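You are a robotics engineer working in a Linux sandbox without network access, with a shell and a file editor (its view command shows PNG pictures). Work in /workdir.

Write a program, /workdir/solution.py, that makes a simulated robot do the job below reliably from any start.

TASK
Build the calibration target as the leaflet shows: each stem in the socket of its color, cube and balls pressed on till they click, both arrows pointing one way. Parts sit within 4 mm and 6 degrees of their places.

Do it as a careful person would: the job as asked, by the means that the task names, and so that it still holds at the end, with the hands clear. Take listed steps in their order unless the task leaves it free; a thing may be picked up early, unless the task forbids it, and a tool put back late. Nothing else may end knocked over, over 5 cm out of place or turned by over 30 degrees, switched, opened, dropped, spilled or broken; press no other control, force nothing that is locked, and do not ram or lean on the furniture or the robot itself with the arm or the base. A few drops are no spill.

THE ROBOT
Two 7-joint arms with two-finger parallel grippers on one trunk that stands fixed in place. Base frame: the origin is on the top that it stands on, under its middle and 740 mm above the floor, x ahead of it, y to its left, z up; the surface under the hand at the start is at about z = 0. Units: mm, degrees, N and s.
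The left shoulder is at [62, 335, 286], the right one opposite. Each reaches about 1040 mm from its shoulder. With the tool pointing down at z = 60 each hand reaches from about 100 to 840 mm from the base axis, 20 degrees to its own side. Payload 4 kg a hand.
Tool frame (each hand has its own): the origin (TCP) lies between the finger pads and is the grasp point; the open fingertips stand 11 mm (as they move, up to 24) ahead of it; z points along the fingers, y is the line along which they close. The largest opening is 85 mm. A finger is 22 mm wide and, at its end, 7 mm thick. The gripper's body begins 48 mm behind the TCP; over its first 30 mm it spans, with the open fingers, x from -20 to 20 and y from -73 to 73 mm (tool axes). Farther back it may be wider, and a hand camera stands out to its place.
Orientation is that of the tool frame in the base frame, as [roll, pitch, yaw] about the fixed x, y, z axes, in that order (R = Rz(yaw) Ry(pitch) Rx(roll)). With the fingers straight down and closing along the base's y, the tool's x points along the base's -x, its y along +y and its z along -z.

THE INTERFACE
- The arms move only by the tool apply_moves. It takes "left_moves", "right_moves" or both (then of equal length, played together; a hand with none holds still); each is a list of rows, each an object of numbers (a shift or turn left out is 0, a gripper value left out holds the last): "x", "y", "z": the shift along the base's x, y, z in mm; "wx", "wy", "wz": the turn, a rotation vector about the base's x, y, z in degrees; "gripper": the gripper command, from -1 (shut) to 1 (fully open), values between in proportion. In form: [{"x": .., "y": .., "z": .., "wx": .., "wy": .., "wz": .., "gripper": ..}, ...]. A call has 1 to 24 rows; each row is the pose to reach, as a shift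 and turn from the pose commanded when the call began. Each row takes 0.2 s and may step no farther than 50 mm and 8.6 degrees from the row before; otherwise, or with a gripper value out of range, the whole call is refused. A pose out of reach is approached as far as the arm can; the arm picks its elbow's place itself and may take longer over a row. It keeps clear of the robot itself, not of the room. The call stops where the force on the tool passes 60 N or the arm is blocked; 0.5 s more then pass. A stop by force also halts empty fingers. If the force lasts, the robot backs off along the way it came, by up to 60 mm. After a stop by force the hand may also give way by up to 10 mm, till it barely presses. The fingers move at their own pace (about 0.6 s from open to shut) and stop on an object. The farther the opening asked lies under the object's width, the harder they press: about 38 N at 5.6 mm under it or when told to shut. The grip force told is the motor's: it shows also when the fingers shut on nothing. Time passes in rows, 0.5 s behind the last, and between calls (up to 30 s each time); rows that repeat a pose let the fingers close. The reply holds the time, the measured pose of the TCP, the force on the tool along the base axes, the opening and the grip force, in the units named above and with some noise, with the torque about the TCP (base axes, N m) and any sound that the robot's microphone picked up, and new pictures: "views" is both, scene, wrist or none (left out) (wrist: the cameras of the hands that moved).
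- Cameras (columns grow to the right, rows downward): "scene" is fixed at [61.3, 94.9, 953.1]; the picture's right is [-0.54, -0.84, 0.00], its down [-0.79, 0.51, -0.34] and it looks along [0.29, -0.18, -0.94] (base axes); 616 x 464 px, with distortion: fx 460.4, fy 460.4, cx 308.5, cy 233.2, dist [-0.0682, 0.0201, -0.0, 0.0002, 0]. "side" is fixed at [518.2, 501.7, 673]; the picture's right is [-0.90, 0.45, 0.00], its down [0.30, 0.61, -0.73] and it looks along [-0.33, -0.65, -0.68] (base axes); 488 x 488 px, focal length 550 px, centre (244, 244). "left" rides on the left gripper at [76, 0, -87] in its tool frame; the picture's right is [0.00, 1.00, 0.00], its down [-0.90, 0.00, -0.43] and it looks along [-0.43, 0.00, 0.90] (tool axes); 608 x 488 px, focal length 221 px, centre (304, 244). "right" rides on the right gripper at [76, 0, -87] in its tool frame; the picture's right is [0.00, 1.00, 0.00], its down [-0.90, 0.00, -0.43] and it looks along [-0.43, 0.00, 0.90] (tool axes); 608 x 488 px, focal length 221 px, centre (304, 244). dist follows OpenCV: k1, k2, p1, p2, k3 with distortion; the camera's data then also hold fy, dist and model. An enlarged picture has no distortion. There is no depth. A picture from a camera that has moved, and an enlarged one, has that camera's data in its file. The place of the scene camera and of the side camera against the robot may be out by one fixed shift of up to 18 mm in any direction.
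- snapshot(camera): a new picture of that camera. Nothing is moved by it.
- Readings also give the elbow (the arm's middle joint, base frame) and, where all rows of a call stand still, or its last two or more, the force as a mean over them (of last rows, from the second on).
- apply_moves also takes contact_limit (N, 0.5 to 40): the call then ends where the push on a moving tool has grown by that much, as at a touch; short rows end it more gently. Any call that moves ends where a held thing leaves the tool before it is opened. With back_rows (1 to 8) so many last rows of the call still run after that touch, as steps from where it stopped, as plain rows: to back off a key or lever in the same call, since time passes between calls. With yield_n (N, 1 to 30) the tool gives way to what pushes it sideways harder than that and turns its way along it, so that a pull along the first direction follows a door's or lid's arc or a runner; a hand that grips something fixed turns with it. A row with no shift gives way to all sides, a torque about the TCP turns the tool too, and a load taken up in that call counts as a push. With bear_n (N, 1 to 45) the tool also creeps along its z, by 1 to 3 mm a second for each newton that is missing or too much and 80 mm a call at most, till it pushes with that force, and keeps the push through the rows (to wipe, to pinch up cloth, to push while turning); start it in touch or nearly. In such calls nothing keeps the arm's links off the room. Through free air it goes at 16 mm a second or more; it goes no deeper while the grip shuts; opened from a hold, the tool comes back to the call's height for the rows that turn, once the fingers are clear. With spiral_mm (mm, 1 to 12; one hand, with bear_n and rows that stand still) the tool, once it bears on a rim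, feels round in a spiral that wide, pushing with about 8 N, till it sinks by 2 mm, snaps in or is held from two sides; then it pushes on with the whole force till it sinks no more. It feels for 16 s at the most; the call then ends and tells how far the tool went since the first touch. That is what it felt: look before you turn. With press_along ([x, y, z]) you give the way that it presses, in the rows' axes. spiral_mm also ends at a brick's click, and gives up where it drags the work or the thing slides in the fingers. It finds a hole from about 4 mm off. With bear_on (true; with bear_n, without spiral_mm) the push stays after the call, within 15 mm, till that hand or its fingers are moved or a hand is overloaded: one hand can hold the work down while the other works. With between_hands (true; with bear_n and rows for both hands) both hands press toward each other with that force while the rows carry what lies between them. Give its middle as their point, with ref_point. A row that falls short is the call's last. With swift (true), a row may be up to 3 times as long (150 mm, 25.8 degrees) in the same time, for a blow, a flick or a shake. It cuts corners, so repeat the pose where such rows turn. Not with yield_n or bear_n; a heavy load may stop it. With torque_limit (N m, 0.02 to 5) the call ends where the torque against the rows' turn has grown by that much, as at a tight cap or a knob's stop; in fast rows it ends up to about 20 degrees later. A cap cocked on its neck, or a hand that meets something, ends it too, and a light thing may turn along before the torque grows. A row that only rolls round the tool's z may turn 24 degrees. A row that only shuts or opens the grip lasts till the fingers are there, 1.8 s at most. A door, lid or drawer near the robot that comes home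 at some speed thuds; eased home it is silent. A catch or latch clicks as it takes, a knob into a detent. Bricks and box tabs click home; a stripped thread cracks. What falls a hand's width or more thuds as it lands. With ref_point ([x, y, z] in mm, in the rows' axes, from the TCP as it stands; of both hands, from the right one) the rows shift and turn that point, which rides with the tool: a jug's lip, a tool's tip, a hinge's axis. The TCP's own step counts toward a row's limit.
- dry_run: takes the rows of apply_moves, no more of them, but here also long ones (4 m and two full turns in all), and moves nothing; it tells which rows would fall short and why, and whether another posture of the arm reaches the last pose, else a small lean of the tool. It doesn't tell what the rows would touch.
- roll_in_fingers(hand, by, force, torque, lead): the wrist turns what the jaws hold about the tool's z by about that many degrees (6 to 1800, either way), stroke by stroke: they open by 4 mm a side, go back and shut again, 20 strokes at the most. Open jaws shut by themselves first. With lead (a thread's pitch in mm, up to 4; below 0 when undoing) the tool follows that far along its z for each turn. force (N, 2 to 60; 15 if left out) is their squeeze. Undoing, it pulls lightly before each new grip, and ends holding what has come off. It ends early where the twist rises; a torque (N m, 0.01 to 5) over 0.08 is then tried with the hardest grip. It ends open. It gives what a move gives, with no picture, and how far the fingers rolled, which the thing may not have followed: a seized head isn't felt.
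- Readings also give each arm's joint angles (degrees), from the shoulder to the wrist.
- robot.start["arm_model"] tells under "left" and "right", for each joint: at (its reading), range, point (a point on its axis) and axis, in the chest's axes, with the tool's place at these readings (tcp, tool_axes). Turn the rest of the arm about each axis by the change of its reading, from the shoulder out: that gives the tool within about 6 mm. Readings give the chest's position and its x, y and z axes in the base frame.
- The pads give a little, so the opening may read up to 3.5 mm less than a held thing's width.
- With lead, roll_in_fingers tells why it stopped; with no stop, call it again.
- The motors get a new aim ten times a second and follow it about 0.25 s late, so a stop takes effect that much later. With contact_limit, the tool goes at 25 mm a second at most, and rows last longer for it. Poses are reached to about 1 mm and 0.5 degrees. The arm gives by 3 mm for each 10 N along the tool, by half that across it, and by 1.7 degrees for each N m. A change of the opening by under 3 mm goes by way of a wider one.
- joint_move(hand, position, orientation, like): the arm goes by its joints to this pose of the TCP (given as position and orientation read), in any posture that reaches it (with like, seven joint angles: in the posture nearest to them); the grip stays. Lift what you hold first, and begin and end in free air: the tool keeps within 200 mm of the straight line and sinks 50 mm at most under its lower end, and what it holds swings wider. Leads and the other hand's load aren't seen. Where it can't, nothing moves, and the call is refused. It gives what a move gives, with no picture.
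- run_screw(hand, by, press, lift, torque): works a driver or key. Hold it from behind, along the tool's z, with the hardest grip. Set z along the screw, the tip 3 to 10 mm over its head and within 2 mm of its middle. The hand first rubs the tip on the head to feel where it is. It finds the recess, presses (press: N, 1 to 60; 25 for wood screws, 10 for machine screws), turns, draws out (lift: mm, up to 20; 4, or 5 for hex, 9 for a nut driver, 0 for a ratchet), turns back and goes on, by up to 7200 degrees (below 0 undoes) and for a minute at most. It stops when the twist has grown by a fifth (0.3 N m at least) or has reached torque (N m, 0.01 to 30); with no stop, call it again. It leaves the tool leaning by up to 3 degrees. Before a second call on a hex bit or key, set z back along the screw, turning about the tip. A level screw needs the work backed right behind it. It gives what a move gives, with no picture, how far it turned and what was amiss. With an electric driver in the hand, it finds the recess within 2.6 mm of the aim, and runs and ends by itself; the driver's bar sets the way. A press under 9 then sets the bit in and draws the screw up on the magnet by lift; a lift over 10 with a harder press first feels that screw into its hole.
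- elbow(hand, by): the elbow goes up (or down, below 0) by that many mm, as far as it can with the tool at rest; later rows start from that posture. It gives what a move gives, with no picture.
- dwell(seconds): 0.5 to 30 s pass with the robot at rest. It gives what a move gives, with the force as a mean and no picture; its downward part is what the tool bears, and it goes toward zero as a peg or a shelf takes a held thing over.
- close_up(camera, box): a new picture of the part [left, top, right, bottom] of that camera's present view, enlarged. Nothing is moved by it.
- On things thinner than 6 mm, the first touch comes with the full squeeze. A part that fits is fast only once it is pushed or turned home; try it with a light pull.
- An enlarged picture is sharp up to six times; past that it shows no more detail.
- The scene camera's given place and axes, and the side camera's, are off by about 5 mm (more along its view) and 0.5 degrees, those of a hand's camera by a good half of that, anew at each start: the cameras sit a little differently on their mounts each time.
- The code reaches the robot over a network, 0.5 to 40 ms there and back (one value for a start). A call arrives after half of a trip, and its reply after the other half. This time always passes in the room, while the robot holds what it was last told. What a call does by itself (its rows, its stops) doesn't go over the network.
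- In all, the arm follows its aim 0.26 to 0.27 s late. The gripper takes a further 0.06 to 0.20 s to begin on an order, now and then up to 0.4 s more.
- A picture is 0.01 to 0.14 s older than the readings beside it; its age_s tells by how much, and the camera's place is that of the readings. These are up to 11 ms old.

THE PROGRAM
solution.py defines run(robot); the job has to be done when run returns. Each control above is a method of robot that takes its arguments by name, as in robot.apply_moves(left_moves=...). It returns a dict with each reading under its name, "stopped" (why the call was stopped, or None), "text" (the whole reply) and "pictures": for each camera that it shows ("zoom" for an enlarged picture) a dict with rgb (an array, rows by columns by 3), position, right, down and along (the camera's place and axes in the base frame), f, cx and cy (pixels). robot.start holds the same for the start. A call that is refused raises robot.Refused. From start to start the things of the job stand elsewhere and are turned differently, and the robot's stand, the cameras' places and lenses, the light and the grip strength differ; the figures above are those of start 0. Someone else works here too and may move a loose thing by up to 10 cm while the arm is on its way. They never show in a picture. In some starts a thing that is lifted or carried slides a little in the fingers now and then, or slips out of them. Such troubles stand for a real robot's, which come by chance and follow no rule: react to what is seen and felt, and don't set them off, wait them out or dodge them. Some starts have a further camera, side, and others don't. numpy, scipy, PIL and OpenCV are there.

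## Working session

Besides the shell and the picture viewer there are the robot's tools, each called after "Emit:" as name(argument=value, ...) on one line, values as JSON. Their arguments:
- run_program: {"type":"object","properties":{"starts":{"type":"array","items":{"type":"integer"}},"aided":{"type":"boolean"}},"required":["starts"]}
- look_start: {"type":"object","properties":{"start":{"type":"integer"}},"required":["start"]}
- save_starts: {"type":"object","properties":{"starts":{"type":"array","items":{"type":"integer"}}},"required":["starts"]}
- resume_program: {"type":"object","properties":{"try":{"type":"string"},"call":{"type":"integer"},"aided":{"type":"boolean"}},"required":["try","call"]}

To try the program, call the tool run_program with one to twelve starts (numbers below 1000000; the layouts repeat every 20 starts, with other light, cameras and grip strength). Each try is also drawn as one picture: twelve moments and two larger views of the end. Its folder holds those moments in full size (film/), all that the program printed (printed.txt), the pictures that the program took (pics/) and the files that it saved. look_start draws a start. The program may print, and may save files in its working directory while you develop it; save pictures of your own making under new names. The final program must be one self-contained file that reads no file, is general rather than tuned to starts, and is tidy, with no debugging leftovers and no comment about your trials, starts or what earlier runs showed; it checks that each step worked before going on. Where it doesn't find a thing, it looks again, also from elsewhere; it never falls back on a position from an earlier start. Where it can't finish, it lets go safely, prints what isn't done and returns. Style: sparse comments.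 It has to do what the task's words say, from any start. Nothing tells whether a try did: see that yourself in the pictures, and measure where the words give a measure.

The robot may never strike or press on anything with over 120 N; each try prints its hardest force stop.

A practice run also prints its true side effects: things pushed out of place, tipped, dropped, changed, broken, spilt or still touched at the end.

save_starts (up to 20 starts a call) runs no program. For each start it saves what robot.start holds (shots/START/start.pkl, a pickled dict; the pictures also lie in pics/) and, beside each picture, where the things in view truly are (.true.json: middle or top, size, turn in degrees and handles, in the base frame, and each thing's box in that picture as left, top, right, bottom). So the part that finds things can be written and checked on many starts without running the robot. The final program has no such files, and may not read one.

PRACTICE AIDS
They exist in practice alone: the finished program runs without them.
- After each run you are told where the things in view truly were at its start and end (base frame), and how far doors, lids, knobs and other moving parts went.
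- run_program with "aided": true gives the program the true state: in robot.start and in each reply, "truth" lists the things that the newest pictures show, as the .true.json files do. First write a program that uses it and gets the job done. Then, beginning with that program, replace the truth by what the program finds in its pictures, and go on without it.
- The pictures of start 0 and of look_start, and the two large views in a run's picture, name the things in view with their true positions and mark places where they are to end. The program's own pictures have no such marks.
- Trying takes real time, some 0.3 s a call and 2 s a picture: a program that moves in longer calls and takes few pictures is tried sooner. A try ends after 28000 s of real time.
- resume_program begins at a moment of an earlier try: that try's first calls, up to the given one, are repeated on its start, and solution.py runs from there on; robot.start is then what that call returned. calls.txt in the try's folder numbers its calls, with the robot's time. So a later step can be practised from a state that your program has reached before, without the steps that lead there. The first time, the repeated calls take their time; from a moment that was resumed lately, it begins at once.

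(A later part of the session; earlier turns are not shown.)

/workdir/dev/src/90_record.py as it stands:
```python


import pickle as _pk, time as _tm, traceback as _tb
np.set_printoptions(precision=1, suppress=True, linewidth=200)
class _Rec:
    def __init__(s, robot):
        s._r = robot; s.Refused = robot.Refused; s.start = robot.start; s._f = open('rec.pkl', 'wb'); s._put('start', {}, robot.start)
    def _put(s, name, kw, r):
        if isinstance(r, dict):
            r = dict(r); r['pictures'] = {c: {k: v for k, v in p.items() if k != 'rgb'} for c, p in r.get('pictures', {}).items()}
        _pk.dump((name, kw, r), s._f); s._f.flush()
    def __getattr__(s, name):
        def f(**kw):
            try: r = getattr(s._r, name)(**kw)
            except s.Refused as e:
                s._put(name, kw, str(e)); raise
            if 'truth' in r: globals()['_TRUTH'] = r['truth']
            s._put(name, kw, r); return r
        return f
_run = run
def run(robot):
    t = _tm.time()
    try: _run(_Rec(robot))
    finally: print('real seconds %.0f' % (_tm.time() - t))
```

Emit:
run_program(starts=[0,1,2,3], aided=true)

```text
start 0: the program ran to its end; ended at 375 s after 307 calls; force stops 0; side effects: none; picture: runs/011_start0/film.png
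truly, at the start (base frame, mm): target base middle [332.0, -90.0, 23.0], turned 34.0 degrees; green stem middle [338.0, 229.0, 58.0], turned -69.0 degrees; red stem middle [356.0, 183.0, 38.0], turned -69.0 degrees; blue stem middle [374.0, 136.0, 68.0], turned -69.0 degrees; yellow stem middle [392.0, 90.0, 48.0], turned -69.0 degrees; marker ball middle [201.0, -347.0, 16.0], turned -8.0 degrees; marker ball middle [369.0, -338.0, 16.0], turned -156.0 degrees; marker ball middle [390.0, -247.0, 16.0], turned -121.0 degrees; marker ball middle [112.0, -90.0, 16.0], turned -86.0 degrees; code cube middle [351.0, -485.0, 20.0], turned -131.0 degrees; leaflet middle [572.0, -111.0, 133.0], turned -89.0 degrees; stem holder middle [365.0, 159.0, 11.0], turned -69.0 degrees; notebook middle [555.0, -520.0, 7.0], turned -96.0 degrees; pen pot middle [555.0, 300.0, 49.0], turned -90.0 degrees
truly, at the end (base frame, mm): target base middle [332.0, -90.0, 23.0], turned 33.0 degrees; green stem middle [341.0, -21.0, 68.0], turned -68.0 degrees; red stem middle [307.0, -154.0, 48.0], turned -81.0 degrees; blue stem middle [264.0, -77.0, 78.0], turned -79.0 degrees; yellow stem middle [401.0, -85.0, 58.0], turned -63.0 degrees; marker ball middle [341.0, -21.0, 128.0], turned -8.0 degrees; marker ball middle [264.0, -77.0, 148.0], turned -153.0 degrees; marker ball middle [401.0, -85.0, 108.0], turned -116.0 degrees; marker ball middle [307.0, -154.0, 88.0], turned -86.0 degrees; code cube middle [332.0, -90.0, 54.0], turned 33.0 degrees; pen pot middle [555.0, 300.0, 49.0], turned -90.0 degrees; stem holder middle [365.0, 160.0, 11.0], turned -69.0 degrees; notebook middle [555.0, -520.0, 7.0], turned -96.0 degrees; leaflet middle [572.0, -111.0, 133.0], turned -89.0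 degrees
[ 1. , -0.1,  0. ]), 1)
  [271] align (400.2 -86.8 118.5 y78.6 l0.2) change [-0.6 -0.9  0.4 -0.1  0.1 -0. ] sup [0.69, 0.9]
  [277] right (400.3 -86.8 118.4 y78.9 l0.0) F [-1.1  0.1  1. ] w 23.8 ['heard: snap', 'TOUCH']
  [277] press True [ 0.1 -0.  -0.1  0.2  0.   0.3]
seen [-0.4  0.1  0.5 -0.1 -0.2  0. ] 0.8913043478260869
ball on the yellow stem: in place
  [285] plan ball on the green stem left (202.5 -348.1 28.2 y-90.0 l12.0) height 303 
  [292] inspect (200.8 -346.0 -0.0 y0.0 l0.0) sup [0.85, 0.86, 0.77]
  [292] plan ball on the green stem left (200.8 -344.2 28.2 y-90.0 l12.0) height 93 
  [303] base (332.3 -89.9 -0.0 y-56.1 l0.0) True sup [0.8]
  [304] held moved [0.6 0.2 0.3] [0.  0.1 0. ] sup [0.91, 0.74, 0.76, 0.65, 0.66] TRUE (array([ 1.4, -0.4,  0.3]), 0)
  [304] align (341.2 -19.6 140.5 y-86.4 l11.8) change [-0.2  0.5  0.2  0.1  0.  -0. ] sup [0.66, 0.71]
  [311] left (340.8 -20.0 140.4 y-86.4 l11.7) F [1.  0.9 0.3] w 23.9 ['heard: snap', 'TOUCH']
  [311] press True [-0.4 -0.4 -0.1  0.1  0.1 -0. ]
seen [-0.3  0.1 -0.2  0.4 -0.1  0. ] 0.8701298701298701
ball on the green stem: in place
  [320] plan ball on the blue stem right (372.5 -340.0 27.5 y60.0 l0.0) height 302 
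  [323] inspect (368.7 -338.3 -0.0 y0.0 l0.0) sup [0.83, 0.46, 0.84]
  [323] plan ball on the blue stem right (368.7 -338.3 27.5 y60.0 l0.0) height 92 
  [334] base (331.6 -89.9 -0.0 y-56.7 l0.0) True sup [0.73]
  [335] held moved [-0.2 -0.2 -1.7] [ 0.1  0.1 -0. ] sup [0.77, 0.52, 0.92, 0.92, 0.61] TRUE (array([-0.1, -0.1, -1.8]), 1)
  [335] align (263.7 -78.1 158.0 y63.9 l0.3) change [ 0.6 -0.2 -1.7 -0.1 -0.  -0. ] sup [0.61, 0.85]
  [341] right (262.7 -76.9 165.8 y63.8 l0.4) F [ 0.2 -0.4  1.3] w 22.8 ['TOUCH']
  [358] right (261.9 -75.5 165.7 y62.7 l0.4) F [-0.4  0.   8.8] w 22.8 ['the right tool went since the first touch: [-1.0, 0.4, 0.0]']
  [358] press False [-1.8  2.6  7.7 -0.1 -0.1 -1.2]
ball on the blue stem: it did not go home
  [361] base (331.9 -90.1 -0.0 y-56.5 l0.0) True sup [0.73]
  [362] held moved [-0.   0.  -0.1] [ 0.   0.1 -0. ] sup [0.92, 0.73, 0.92, 0.93, 0.58] TRUE (array([0. , 0.4, 0.1]), 0)
  [362] align (263.5 -77.7 157.9 y63.3 l0.4) change [-0.   0.4 -0.1 -0.1 -0.  -0. ] sup [0.58, 0.84]
  [367] right (263.2 -77.5 158.0 y63.3 l0.8) F [-1.   0.4 -0.1] w 22.8 ['heard: snap', 'TOUCH']
  [367] press True [-0.3  0.2  0.1 -0.3 -0.3 -0. ]
seen [-0.3  0.1  0.  -0.1 -0.  -0. ] 0.967741935483871
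ball on the blue stem: in place
The target is built.
real seconds 240

start 1: the program ran to its end; ended at 392 s after 408 calls; force stops 0; side effects: none; picture: runs/011_start1/film.png
truly, at the start (base frame, mm): target base middle [326.0, 16.0, 23.0], turned 1.0 degrees; green stem middle [248.0, 303.0, 58.0], turned -111.0 degrees; red stem middle [230.0, 257.0, 38.0], turned -111.0 degrees; blue stem middle [212.0, 210.0, 68.0], turned -111.0 degrees; yellow stem middle [194.0, 163.0, 48.0], turned -111.0 degrees; marker ball middle [193.0, 59.0, 16.0], turned -74.0 degrees; marker ball middle [111.0, -88.0, 16.0], turned 92.0 degrees; marker ball middle [145.0, -242.0, 16.0], turned 68.0 degrees; marker ball middle [401.0, -110.0, 16.0], turned 98.0 degrees; code cube middle [324.0, -193.0, 20.0], turned -124.0 degrees; pen pot middle [555.0, 400.0, 49.0], turned -90.0 degrees; leaflet middle [555.0, 101.0, 133.0], turned -85.0 degrees; stem holder middle [221.0, 233.0, 11.0], turned -111.0 degrees; notebook middle [555.0, -420.0, 7.0], turned -96.0 degrees
truly, at the end (base frame, mm): target base middle [326.0, 16.0, 23.0], turned 1.0 degrees; green stem middle [371.0, 69.0, 68.0], turned -109.0 degrees; red stem middle [270.0, -24.0, 48.0], turned -141.0 degrees; blue stem middle [275.0, 64.0, 78.0], turned -110.0 degrees; yellow stem middle [386.0, -17.0, 58.0], turned -100.0 degrees; marker ball middle [270.0, -24.0, 88.0], turned -76.0 degrees; marker ball middle [275.0, 64.0, 148.0], turned 92.0 degrees; marker ball middle [371.0, 69.0, 128.0], turned 41.0 degrees; marker ball middle [386.0, -17.0, 108.0], turned 97.0 degrees; code cube middle [326.0, 16.0, 54.0], turned 1.0 degrees; pen pot middle [555.0, 400.0, 49.0],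 turned -90.0 degrees; notebook middle [555.0, -420.0, 7.0], turned -96.0 degrees; stem holder middle [221.0, 233.0, 11.0], turned -111.0 degrees; leaflet middle [555.0, 101.0, 133.0], turned -85.0 degrees
d out of reach, approached as far as the arm can: ro']
  [311] left (146.3 -243.0 119.0 y-47.0 l13.0) F [ 0.5  0.3 -0.3] w 48.3 ['left hand out of reach, approached as far as the arm can: ro']
  [312] left (146.3 -243.0 119.0 y-47.0 l13.0) F [ 0.3 -0.5  0. ] w 48.3 ['left hand out of reach, approached as far as the arm can: ro']
  [312] left (146.3 -243.0 119.0 y-47.0 l13.0) F [-0.4  0.2  0.2] w 48.3 ['left hand out of reach, approached as far as the arm can: ro']
  [313] left (146.3 -243.0 119.0 y-47.0 l13.0) F [ 0.   0.3 -0.1] w 48.3 ['left hand out of reach, approached as far as the arm can: ro']
  [321] plan ball on the green stem right (146.2 -237.6 28.6 y75.0 l33.0) height 303 
  [325] inspect (145.4 -242.4 -0.0 y-0.0 l0.0) sup [0.96, 0.96, 0.96]
  [330] plan ball on the green stem left (145.4 -242.4 27.5 y15.0 l0.0) height 303 
  [336] inspect (144.6 -242.3 -0.0 y-0.0 l0.0) sup [0.94, 0.85, 0.92]
  [336] plan ball on the green stem left (144.6 -242.3 27.5 y0.0 l0.0) height 242 
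  [349] base (325.8 16.0 -0.0 y-89.0 l0.0) True sup [0.79]
  [352] held moved [0.3 0.3 0.1] [-0.1  0.1  0. ] sup [0.93, 0.54, 0.66, 0.91, 0.93] TRUE (array([ 0.5,  0. , -0.7]), 1)
  [352] align (371.4 68.8 139.5 y-29.6 l0.5) change [ 0.1  0.3  0.1  0.1  0.1 -0. ] sup [0.93, 0.81]
  [356] left (372.2 68.9 147.0 y-29.5 l0.5) F [-0.1  0.2  1.8] w 23.1 ['TOUCH']
  [358] left (372.8 68.4 139.2 y-29.9 l0.9) F [-0.4  0.9  1.3] w 23.1 ['the left tool went since the first touch: [0.5, -0.3, -0.8]', 'heard: snap', 'stopped in row 2 (left hand): it sank and bears again, or is']
  [358] press True [ 1.4 -0.4 -0.3  0.5 -0.1 -0.3]
seen [-0.1 -0.1 -0.1 -0.  -0.   0. ] 0.9893617021276596
ball on the green stem: in place
  [362] plan ball on the blue stem left (115.0 -95.0 27.5 y-30.0 l0.0) height 206 
  [367] inspect (110.2 -88.4 0.0 y-0.0 l0.0) sup [0.96, 0.96, 0.96]
  [367] plan ball on the blue stem left (110.2 -88.4 27.5 y-30.0 l0.0) height 93 
  [378] base (325.9 16.4 -0.0 y-89.0 l0.0) True sup [0.84]
  [378] held moved [0.8 0.2 0.4] [-0.   0.2  0. ] sup [0.95, 0.71, 0.76, 0.93, 0.46] TRUE (array([ 0.4, -0.2,  0.7]), 0)
  [378] align (275.6 63.8 159.9 y-28.8 l0.1) change [-0.2  0.6  0.4  0.1  0.1 -0. ] sup [0.46, 0.82]
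  [383] left (275.6 63.2 160.1 y-28.7 l0.3) F [-0.6  0.2  1.5] w 24.3 ['heard: snap', 'TOUCH']
  [383] press True [-0.  -0.6  0.2  0.  -0.3  0.1]
seen [-0.   0.1  0.1 -0.1 -0.1  0. ] 0.9787234042553191
ball on the blue stem: in place
The target is built.
real seconds 302

start 2: the program ran to its end; ended at 276 s after 194 calls; force stops 1, the hardest at 63 N; side effects: none; picture: runs/011_start2/film.png
truly, at the start (base frame, mm): target base middle [230.0, 87.0, 23.0], turned 149.0 degrees; green stem middle [483.0, 280.0, 58.0], turned -124.0 degrees; red stem middle [455.0, 238.0, 38.0], turned -124.0 degrees; blue stem middle [428.0, 197.0, 68.0], turned -124.0 degrees; yellow stem middle [400.0, 155.0, 48.0], turned -124.0 degrees; marker ball middle [439.0, 41.0, 16.0], turned -92.0 degrees; marker ball middle [175.0, -265.0, 16.0], turned 19.0 degrees; marker ball middle [177.0, -87.0, 16.0], turned 123.0 degrees; marker ball middle [191.0, -156.0, 16.0], turned -116.0 degrees; code cube middle [137.0, -208.0, 20.0], turned -149.0 degrees; stem holder middle [442.0, 218.0, 11.0], turned -124.0 degrees; leaflet middle [493.0, -169.0, 133.0], turned -138.0 degrees; pen pot middle [781.0, 138.0, 49.0], turned -135.0 degrees
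truly, at the end (base frame, mm): target base middle [230.0, 87.0, 23.0], turned 149.0 degrees; green stem middle [483.0, 280.0, 58.0], turned -124.0 degrees; red stem middle [455.0, 238.0, 38.0], turned -124.0 degrees; blue stem middle [428.0, 197.0, 68.0], turned -124.0 degrees; yellow stem middle [400.0, 155.0, 48.0], turned -124.0 degrees; marker ball middle [439.0, 41.0, 16.0], turned -92.0 degrees; marker ball middle [175.0, -265.0, 16.0], turned 19.0 degrees; marker ball middle [177.0, -87.0, 16.0], turned 123.0 degrees; marker ball middle [191.0, -156.0, 16.0], turned -116.0 degrees; code cube middle [137.0, -208.0, 20.0], turned -149.0 degrees; leaflet middle [493.0, -169.0, 133.0], turned -138.0 degrees; stem holder middle [442.0, 218.0, 11.0], turned -124.0 degrees; notebook middle [202.0, -442.0, 7.0], turned -141.0 degrees
 y0.0 l0.0) bal(180.0 -82.5 0.0 y0.0 l0.0) bal(195.0 -152.5 0.0 y0.0 l0.0) bal(442.5 45.0 0.0 y0.0 l0.0) bal(175.0 -262.5 0.0 y0.0 l0.0)
  [233] right (178.6 109.2 298.6 y-16.9 l0.1) F [-0.1 -0.3 -0.7] w 85.2 ['stops so far: 1, the hardest at 63 N']
  [234] right (178.5 109.2 190.2 y-16.9 l0.1) F [ 0.3  0.3 -0.2] w 85.2 ['stops so far: 1, the hardest at 63 N']
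  [234] base (236.3 90.5 0.0 y58.8 l0.0) True sup [0.84]
  [237] right (235.8 90.7 136.0 y68.0 l0.3) F [ 0.4 -0.3 -0.4] w 85.2 ['stops so far: 1, the hardest at 63 N']
  [240] right (262.9 77.5 150.2 y152.9 l0.1) F [-0.1  0.3  0.3] w 85.2 ['stops so far: 1, the hardest at 63 N']
base: the base is not seen clearly
  [242] right (262.8 77.5 303.3 y152.8 l0.2) F [ 0.   0.4 -0.1] w 85.2 ['stops so far: 1, the hardest at 63 N']
  [246] right (380.2 -378.8 379.9 y90.0 l0.1) F [-0.3 -1.1 -0.2] w 85.2 ['stops so far: 1, the hardest at 63 N']
  [249] left (220.5 129.3 369.7 y-0.0 l0.2) F [-0.5 -0.9  0.7] w 85.5 ['stops so far: 1, the hardest at 63 N']
  [252] left (380.0 380.5 380.0 y-90.2 l0.5) F [ 0.4 -0.2  0.4] w 85.5 ['stops so far: 1, the hardest at 63 N']
  [256] right (220.1 -129.7 371.0 y0.1 l0.4) F [-0.1 -0.9 -0.3] w 85.2 ['stops so far: 1, the hardest at 63 N']
  [256] survey base (236.3 90.5 0.0 y58.8 l0.0) cub(137.5 -207.5 0.0 y30.0 l0.0) blu(430.0 200.0 6.0 y0.0 l0.0) gre(485.0 280.0 6.0 y0.0 l0.0) yel(402.5 157.5 6.0 y0.0 l0.0) red(457.5 237.5 6.0 y0.0 l0.0) bal(175.0 -262.5 0.0 y0.0 l0.0) bal(177.5 -82.5 0.0 y0.0 l0.0) bal(192.5 -152.5 0.0 y0.0 l0.0) bal(442.5 45.0 0.0 y0.0 l0.0)
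  [263] right (179.4 109.4 293.8 y-17.0 l0.3) F [ 1.1  0.2 -0.3] w 85.2 ['stops so far: 1, the hardest at 63 N']
  [264] right (178.8 108.1 189.3 y-17.0 l0.3) F [-0.3 -0.2  1. ] w 85.2 ['stops so far: 1, the hardest at 63 N']
  [264] base (236.3 90.6 0.0 y58.7 l0.0) True sup [0.84]
  [268] right (236.1 90.9 135.5 y67.7 l0.2) F [0.6 0.2 0.6] w 85.2 ['stops so far: 1, the hardest at 63 N']
  [271] right (263.3 76.9 150.2 y152.8 l0.2) F [-0.3 -0.9  0.5] w 85.2 ['stops so far: 1, the hardest at 63 N']
base: the base is not seen clearly
  [272] right (262.9 77.7 303.3 y152.7 l0.2) F [-0.9  0.1 -0.2] w 85.2 ['stops so far: 1, the hardest at 63 N']
  [276] right (380.0 -380.4 380.8 y90.0 l0.3) F [0.9 0.6 1. ] w 85.2 ['stops so far: 1, the hardest at 63 N']
Not done: cube, blue stem, green stem, yellow stem, red stem, ball on the red stem, ball on the yellow stem, ball on the green stem, ball on the blue stem
real seconds 180

start 3: the program ran to its end; ended at 485 s after 423 calls; force stops 0; side effects: target marker3 is still touched; picture: runs/011_start3/film.png
truly, at the start (base frame, mm): target base middle [202.0, 10.0, 23.0], turned 102.0 degrees; green stem middle [200.0, 360.0, 58.0], turned -103.0 degrees; red stem middle [188.0, 311.0, 38.0], turned -103.0 degrees; blue stem middle [177.0, 263.0, 68.0], turned -103.0 degrees; yellow stem middle [165.0, 214.0, 48.0], turned -103.0 degrees; marker ball middle [136.0, -224.0, 16.0], turned 71.0 degrees; marker ball middle [357.0, -235.0, 16.0], turned -32.0 degrees; marker ball middle [348.0, -34.0, 16.0], turned -33.0 degrees; marker ball middle [359.0, -291.0, 16.0], turned -77.0 degrees; code cube middle [199.0, -237.0, 20.0], turned -141.0 degrees; leaflet middle [511.0, -6.0, 133.0],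 turned -91.0 degrees; notebook middle [505.0, -420.0, 7.0], turned -96.0 degrees; pen pot middle [505.0, 400.0, 49.0], turned -90.0 degrees; stem holder middle [183.0, 287.0, 11.0], turned -103.0 degrees
truly, at the end (base frame, mm): target base middle [198.0, 6.0, 23.0], turned 106.0 degrees; green stem middle [135.0, 35.0, 68.0], turned -91.0 degrees; red stem middle [252.0, -36.0, 48.0], turned -88.0 degrees; blue stem middle [166.0, -55.0, 78.0], turned -101.0 degrees; yellow stem middle [214.0, 73.0, 58.0], turned -101.0 degrees; marker ball middle [214.0, 73.0, 108.0], turned 89.0 degrees; marker ball middle [252.0, -36.0, 88.0], turned -32.0 degrees; marker ball middle [348.0, -34.0, 16.0], turned -33.0 degrees; marker ball middle [380.0, -365.0, 381.0], turned 84.0 degrees; code cube middle [198.0, 6.0, 54.0], turned 106.0 degrees; pen pot middle [505.0, 400.0, 49.0], turned -90.0 degrees; notebook middle [505.0, -420.0, 7.0], turned -96.0 degrees; stem holder middle [182.0, 287.0, 11.0], turned -103.0 degrees
] right (134.7 36.7 131.2 y75.3 l21.8) F [ 0.4 -0.1  1.5] w 22.7 ['TOUCH']
  [417] press False [ -1.3   6.4 -32.8   1.   -0.3   0. ]
ball on the green stem: it did not go home
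  [421] base (198.6 5.9 -0.0 y15.5 l0.0) True sup [0.64]
  [422] held moved [ 0.1 -0.1  0. ] [0. 0. 0.] sup [0.46, 0.33, 0.46, 0.45, 0.37] TRUE (array([ 10.4,  -0.5, -19.5]), 170)
  [422] align (135.5 32.8 144.8 y75.3 l21.1) change [ 0.3  0.4 -0.  -0.   0.  -0. ] sup [0.37, 0.57]
  [433] press False [  2.2   3.4 -41.    0.4  -0.2  -0.3]
ball on the green stem: it did not go home
  [437] base (197.8 5.8 -0.0 y16.2 l0.0) True sup [0.62]
  [437] held moved [-0.7  0.  -6.4] [  0. -15.  -0.] sup [0.33, 0.48, 0.51, 0.51, 0.51] TRUE (array([ 13. ,  -0.2, -20.2]), 167)
  [437] align (134.3 31.8 138.5 y75.4 l36.1) change [ 0.3  0.3 -6.3 14.5 -3.8 -0. ] sup [0.51, 0.43]
  [439] right (134.8 32.3 162.0 y75.5 l29.6) F [ 0.   0.  -0.2] w 22.7 ['right hand out of reach, approached as far as the arm can: r']
  [441] right (134.7 31.7 156.3 y75.4 l33.3) F [ 0.6  0.5 -0.4] w 22.7 ['right hand out of reach, approached as far as the arm can: r']
  [442] right (135.4 32.2 155.4 y75.3 l33.6) F [ 0.8  0.5 -0.3] w 22.7 ['right hand out of reach, approached as far as the arm can: r']
  [443] right (135.1 33.1 154.8 y75.6 l34.1) F [ 0.2 -0.2  0.1] w 22.7 ['right hand out of reach, approached as far as the arm can: r']
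  [444] right (134.9 34.3 154.7 y75.6 l34.1) F [ 0.3  0.1 -0.3] w 22.7 ['right hand out of reach, approached as far as the arm can: r']
ball on the green stem: the right arm falls short
  [448] base (198.4 5.6 -0.0 y16.4 l0.0) True sup [0.37]
  [449] held moved [0.2 0.1 0.2] [-0. -0. -0.] sup [0.49, 0.3, 0.55, 0.37, 0.51] TRUE (array([ 13.4,  -0.4, -13.8]), 177)
  [449] align (138.3 31.2 138.6 y121.1 l36.1) change [ 0.6 -0.4  0.1  0.   0.   0. ] sup [0.51, 0.24]
  [459] right (136.9 33.3 127.2 y121.2 l36.5) F [0.5 0.7 2.6] w 22.7 ['TOUCH']
  [463] press False [ -2.2   3.4 -27.5   0.3   0.3   0.2]
ball on the green stem: it did not go home
  [466] base (197.9 5.4 -0.0 y16.3 l0.0) True sup [0.38]
  [467] held moved [ 0.6 -0.1  3.3] [ 0. 15.  0.] sup [0.16, 0.43, 0.49, 0.44, 0.46] TRUE (array([ 17.5,  -0.5, -13.3]), 134)
  [467] align (136.4 33.4 142.2 y121.3 l21.1) change [ -0.9   2.2   3.6 -12.8  -7.8   0. ] sup [0.46, 0.1]
  [479] press False [ -0.7   1.6 -41.    0.3   0.2   0. ]
ball on the green stem: it did not go home
Not done: ball on the green stem, ball on the blue stem
real seconds 334
```

```bash
cd /workdir; echo == 2; grep -v "stops so far" runs/011_start2/printed.txt | cut -c1-200 | head -12; grep -n "63 N" runs/011_start2/printed.txt | head -3 | cut -c1-330; head -32 runs/011_start2/calls.txt | tr '\n' ';'; echo; echo == 3; grep -v "^seen\|base (\|plan" runs/011_start3/printed.txt | cut -c1-190 | sed -n '30,78p'
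```

```text
== 2
  [19] survey base (230.0 90.0 0.0 y60.0 l0.0) cub(137.5 -205.0 0.0 y30.0 l0.0) blu(432.5 197.5 6.0 y0.0 l0.0) gre(480.0 280.0 6.0 y0.0 l0.0) yel(405.0 155.0 6.0 y0.0 l0.0) red(460.0 240.0 6.0 y0.0 l0
  [29] base (235.9 90.7 0.0 y58.9 l0.0) False sup [0.78]
base: the base is not seen clearly
  [50] survey base (235.9 90.7 0.0 y58.9 l0.0) cub(137.5 -207.5 0.0 y30.0 l0.0) blu(430.0 200.0 6.0 y0.0 l0.0) gre(485.0 280.0 6.0 y0.0 l0.0) yel(402.5 157.5 6.0 y0.0 l0.0) red(457.5 237.5 6.0 y0.0 l0
  [58] base (236.3 90.8 0.0 y58.8 l0.0) True sup [0.82]
base: the base is not seen clearly
  [87] survey base (236.3 90.8 0.0 y58.8 l0.0) cub(137.5 -210.0 0.0 y30.0 l0.0) blu(425.0 197.5 6.0 y0.0 l0.0) gre(482.5 280.0 6.0 y0.0 l0.0) yel(400.0 155.0 6.0 y0.0 l0.0) red(455.0 237.5 6.0 y0.0 l0
  [97] base (236.4 90.6 0.0 y58.7 l0.0) True sup [0.82]
base: the base is not seen clearly
  [116] survey base (236.4 90.6 0.0 y58.7 l0.0) cub(137.5 -207.5 0.0 y30.0 l0.0) blu(427.5 197.5 6.0 y0.0 l0.0) gre(482.5 280.0 6.0 y0.0 l0.0) yel(400.0 157.5 6.0 y0.0 l0.0) red(455.0 240.0 6.0 y0.0 l
  [126] base (236.1 90.8 0.0 y58.8 l0.0) True sup [0.85]
base: the base is not seen clearly
7:  [87] right (394.9 -330.7 372.3 y-71.2 l5.7) F [-0.1 -0.8 -0.2] w 85.2 ['stops so far: 1, the hardest at 63 N', 'stopped in row 3 (right hand): the force on the tool passed ']
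9:  [94] right (178.6 109.5 297.7 y-17.5 l3.4) F [-1.3 -1.6  0.1] w 85.2 ['stops so far: 1, the hardest at 63 N']
10:  [95] right (179.2 108.4 299.8 y-17.2 l0.2) F [-0.3 -0.1  0.8] w 85.2 ['stops so far: 1, the hardest at 63 N']
1 1.6 s apply_moves;2 5.2 s joint_move;3 6.3 s apply_moves;4 9.0 s joint_move;5 9.0 s snapshot;6 9.0 s dry_run;7 12.2 s apply_moves;8 12.3 s snapshot;9 12.3 s dry_run;10 15.5 s apply_moves;11 15.6 s dry_run;12 18.8 s apply_moves;13 18.8 s snapshot;14 24.5 s dry_run;15 27.1 s apply_moves;16 28.6 s apply_moves;17 28.6 s snapshot;18 28.6 s close_up;19 28.7 s dry_run;20 31.8 s apply_moves;21 31.8 s close_up;22 31.8 s dry_run;23 35.0 s apply_moves;24 35.0 s close_up;25 35.1 s dry_run;26 36.9 s apply_moves;27 40.0 s apply_moves;28 40.0 s snapshot;29 40.1 s dry_run;30 43.2 s apply_moves;31 43.2 s snapshot;32 43.3 s dry_run;
== 3
  [219] align (252.2 -36.4 61.9 y56.6 l0.5) change [ 0.   0.6 -0.4  0.   0.   0. ] sup [0.43, 0.39]
  [226] right (252.5 -35.9 62.4 y56.7 l0.2) F [ 0.6 -0.5  0.1] w 11.7 ['TOUCH']
  [226] press True [ 0.3  0.5  0.5 -0.3  0.   0.1]
red stem: in place
  [234] inspect (356.3 -234.0 -0.0 y0.0 l0.0) sup [0.67, 0.69, 0.64]
  [245] held moved [-0.5 -0.1 -0.4] [ 0.1 -0.   0. ] sup [0.93, 0.58, 0.59, 0.79, 0.55] TRUE (array([-0.4, -0.1, -0. ]), 1)
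  [245] align (252.7 -35.8 98.9 y56.6 l0.2) change [-0.1 -0.1 -0.4 -0.  -0.1  0. ] sup [0.55, 0.89]
  [253] right (253.4 -35.8 99.2 y56.7 l0.3) F [-0.7 -0.4  0.7] w 23.7 ['heard: snap', 'TOUCH']
  [253] press True [ 0.7  0.   0.3  0.1 -0.2  0.1]
ball on the red stem: in place
ball on the yellow stem: not found where it was expected
  [291] inspect (135.8 -223.5 0.0 y-0.0 l0.0) sup [0.9, 0.53, 0.9]
  [304] held moved [-0.5 -0.1 -0.3] [ 0. -0. -0.] sup [0.89, 0.89, 0.57, 0.91, 0.61] TRUE (array([-0.6, -0.1, -0.3]), 0)
  [304] align (221.9 75.2 119.4 y11.3 l0.5) change [ 0.  -0.3 -0.3 -0.  -0.   0. ] sup [0.61, 0.86]
  [311] left (222.0 75.0 119.8 y11.2 l0.5) F [ 0.3 -0.4  0.2] w 23.2 ['heard: snap', 'TOUCH']
  [311] press True [ 0.1 -0.2  0.4  0.   0.  -0.1]
ball on the yellow stem: in place
  [324] inspect (358.4 -293.3 -0.0 y0.0 l0.0) sup [0.72, 0.72, 0.72]
  [339] held moved [0.3 0.  3.1] [-0.   0.2  0. ] sup [0.54, 0.64, 0.74, 0.53, 0.71] TRUE (array([ 1.9, -0.4, -0.7]), 0)
  [339] align (141.0 45.2 144.4 y86.3 l0.1) change [-0.3 -0.2  3.1 -0.2  0.   0. ] sup [0.71, 0.91]
  [344] right (141.4 45.0 149.3 y86.3 l0.4) F [-0.2  0.8  0.7] w 23.9 ['TOUCH']
  [361] right (141.8 46.1 149.0 y86.6 l0.1) F [-1.3  0.7  7.3] w 23.9 ['the right tool went since the first touch: [0.2, 0.4, -0.1]']
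  [367] press False [  2.3   9.5 -25.6   1.1  -0.3   0. ]
ball on the green stem: it did not go home
  [371] held moved [-0.8 -0.1 -4.6] [ -0. -15.   0.] sup [0.23, 0.48, 0.37, 0.38, 0.46] TRUE (array([ -0.5,   0. , -10.8]), 83)
  [371] align (139.7 44.0 139.7 y86.5 l15.0) change [-0.8 -2.6 -4.7 15.  -0.9  0. ] sup [0.46, 0.19]
  [385] press False [  1.    2.6 -39.    0.   -0.   -0.2]
ball on the green stem: it did not go home
  [391] held moved [-0.5  0.1  4.2] [-0. -6.  0.] sup [0.29, 0.48, 0.46, 0.46, 0.46] TRUE (array([  5.2,  -0.4, -12.2]), 146)
  [391] align (135.3 32.8 143.6 y75.3 l20.9) change [-0.6 -2.1  3.9  5.8 -1.5 -0. ] sup [0.46, 0.65]
  [399] right (134.8 37.0 133.0 y75.7 l21.8) F [-0.4  1.1  0. ] w 22.7 ['TOUCH']
  [402] press False [ -0.7   6.4 -29.4   1.1  -0.4   0.5]
ball on the green stem: it did not go home
  [406] held moved [-0.6 -0.   1.1] [ 0.  -0.2 -0. ] sup [0.38, 0.38, 0.35, 0.38, 0.48] TRUE (array([  8. ,  -0.6, -17. ]), 159)
  [406] align (135.3 33.0 144.8 y75.3 l21.1) change [ 0.2  0.5  1.3  0.1 -0.  -0. ] sup [0.48, 0.5]
  [414] right (134.7 36.7 131.2 y75.3 l21.8) F [ 0.4 -0.1  1.5] w 22.7 ['TOUCH']
  [417] press False [ -1.3   6.4 -32.8   1.   -0.3   0. ]
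ball on the green stem: it did not go home
  [422] held moved [ 0.1 -0.1  0. ] [0. 0. 0.] sup [0.46, 0.33, 0.46, 0.45, 0.37] TRUE (array([ 10.4,  -0.5, -19.5]), 170)
  [422] align (135.5 32.8 144.8 y75.3 l21.1) change [ 0.3  0.4 -0.  -0.   0.  -0. ] sup [0.37, 0.57]
  [433] press False [  2.2   3.4 -41.    0.4  -0.2  -0.3]
ball on the green stem: it did not go home
  [437] held moved [-0.7  0.  -6.4] [  0. -15.  -0.] sup [0.33, 0.48, 0.51, 0.51, 0.51] TRUE (array([ 13. ,  -0.2, -20.2]), 167)
  [437] align (134.3 31.8 138.5 y75.4 l36.1) change [ 0.3  0.3 -6.3 14.5 -3.8 -0. ] sup [0.51, 0.43]
  [439] right (134.8 32.3 162.0 y75.5 l29.6) F [ 0.   0.  -0.2] w 22.7 ['right hand out of reach, approached as far as the arm can: r']
  [441] right (134.7 31.7 156.3 y75.4 l33.3) F [ 0.6  0.5 -0.4] w 22.7 ['right hand out of reach, approached as far as the arm can: r']
  [442] right (135.4 32.2 155.4 y75.3 l33.6) F [ 0.8  0.5 -0.3] w 22.7 ['right hand out of reach, approached as far as the arm can: r']
  [443] right (135.1 33.1 154.8 y75.6 l34.1) F [ 0.2 -0.2  0.1] w 22.7 ['right hand out of reach, approached as far as the arm can: r']
  [444] right (134.9 34.3 154.7 y75.6 l34.1) F [ 0.3  0.1 -0.3] w 22.7 ['right hand out of reach, approached as far as the arm can: r']
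```

View /workdir/runs/011_start2/film.png

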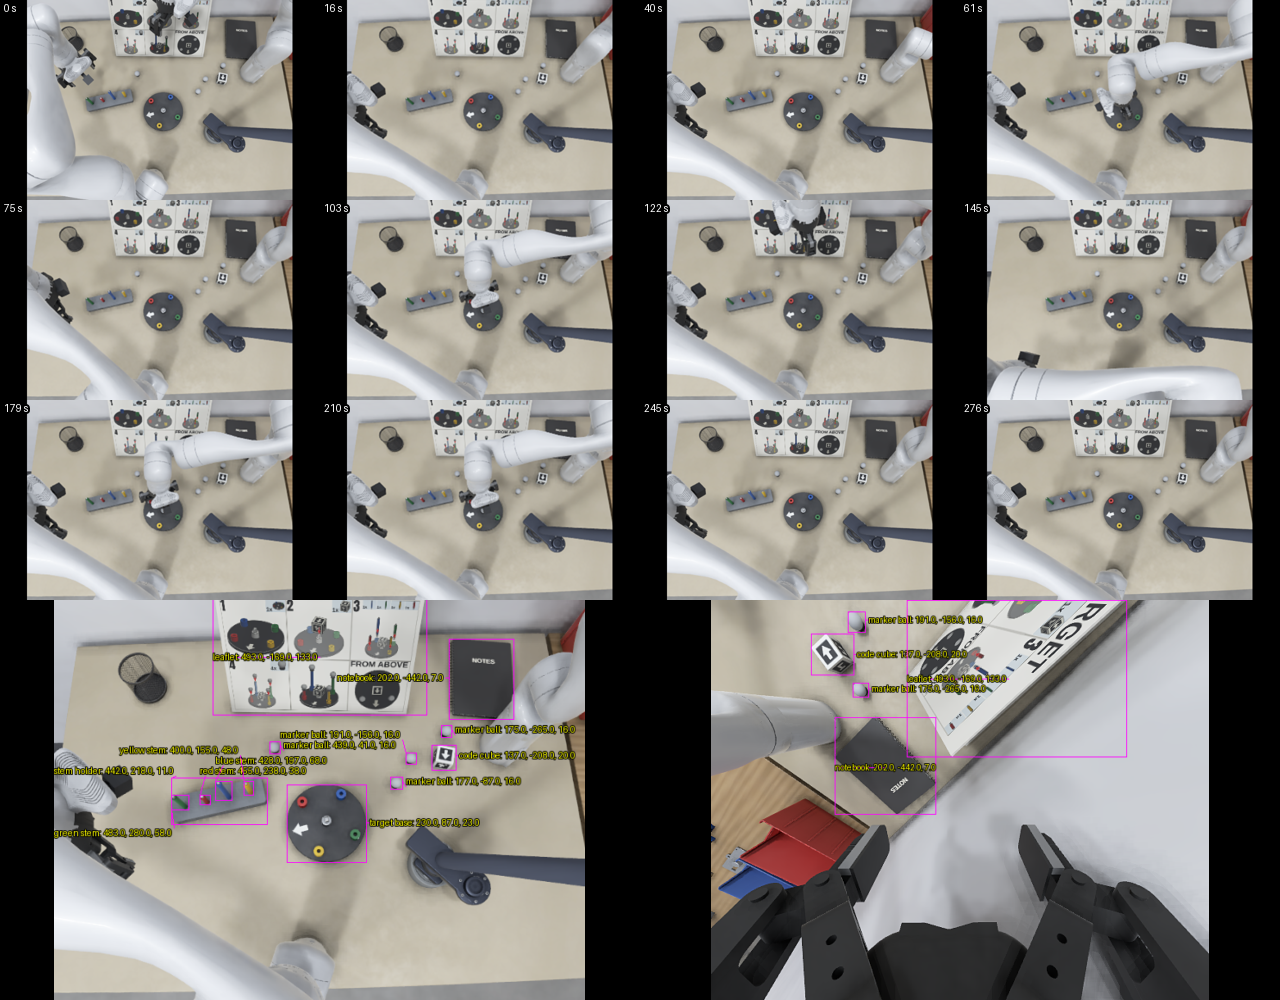

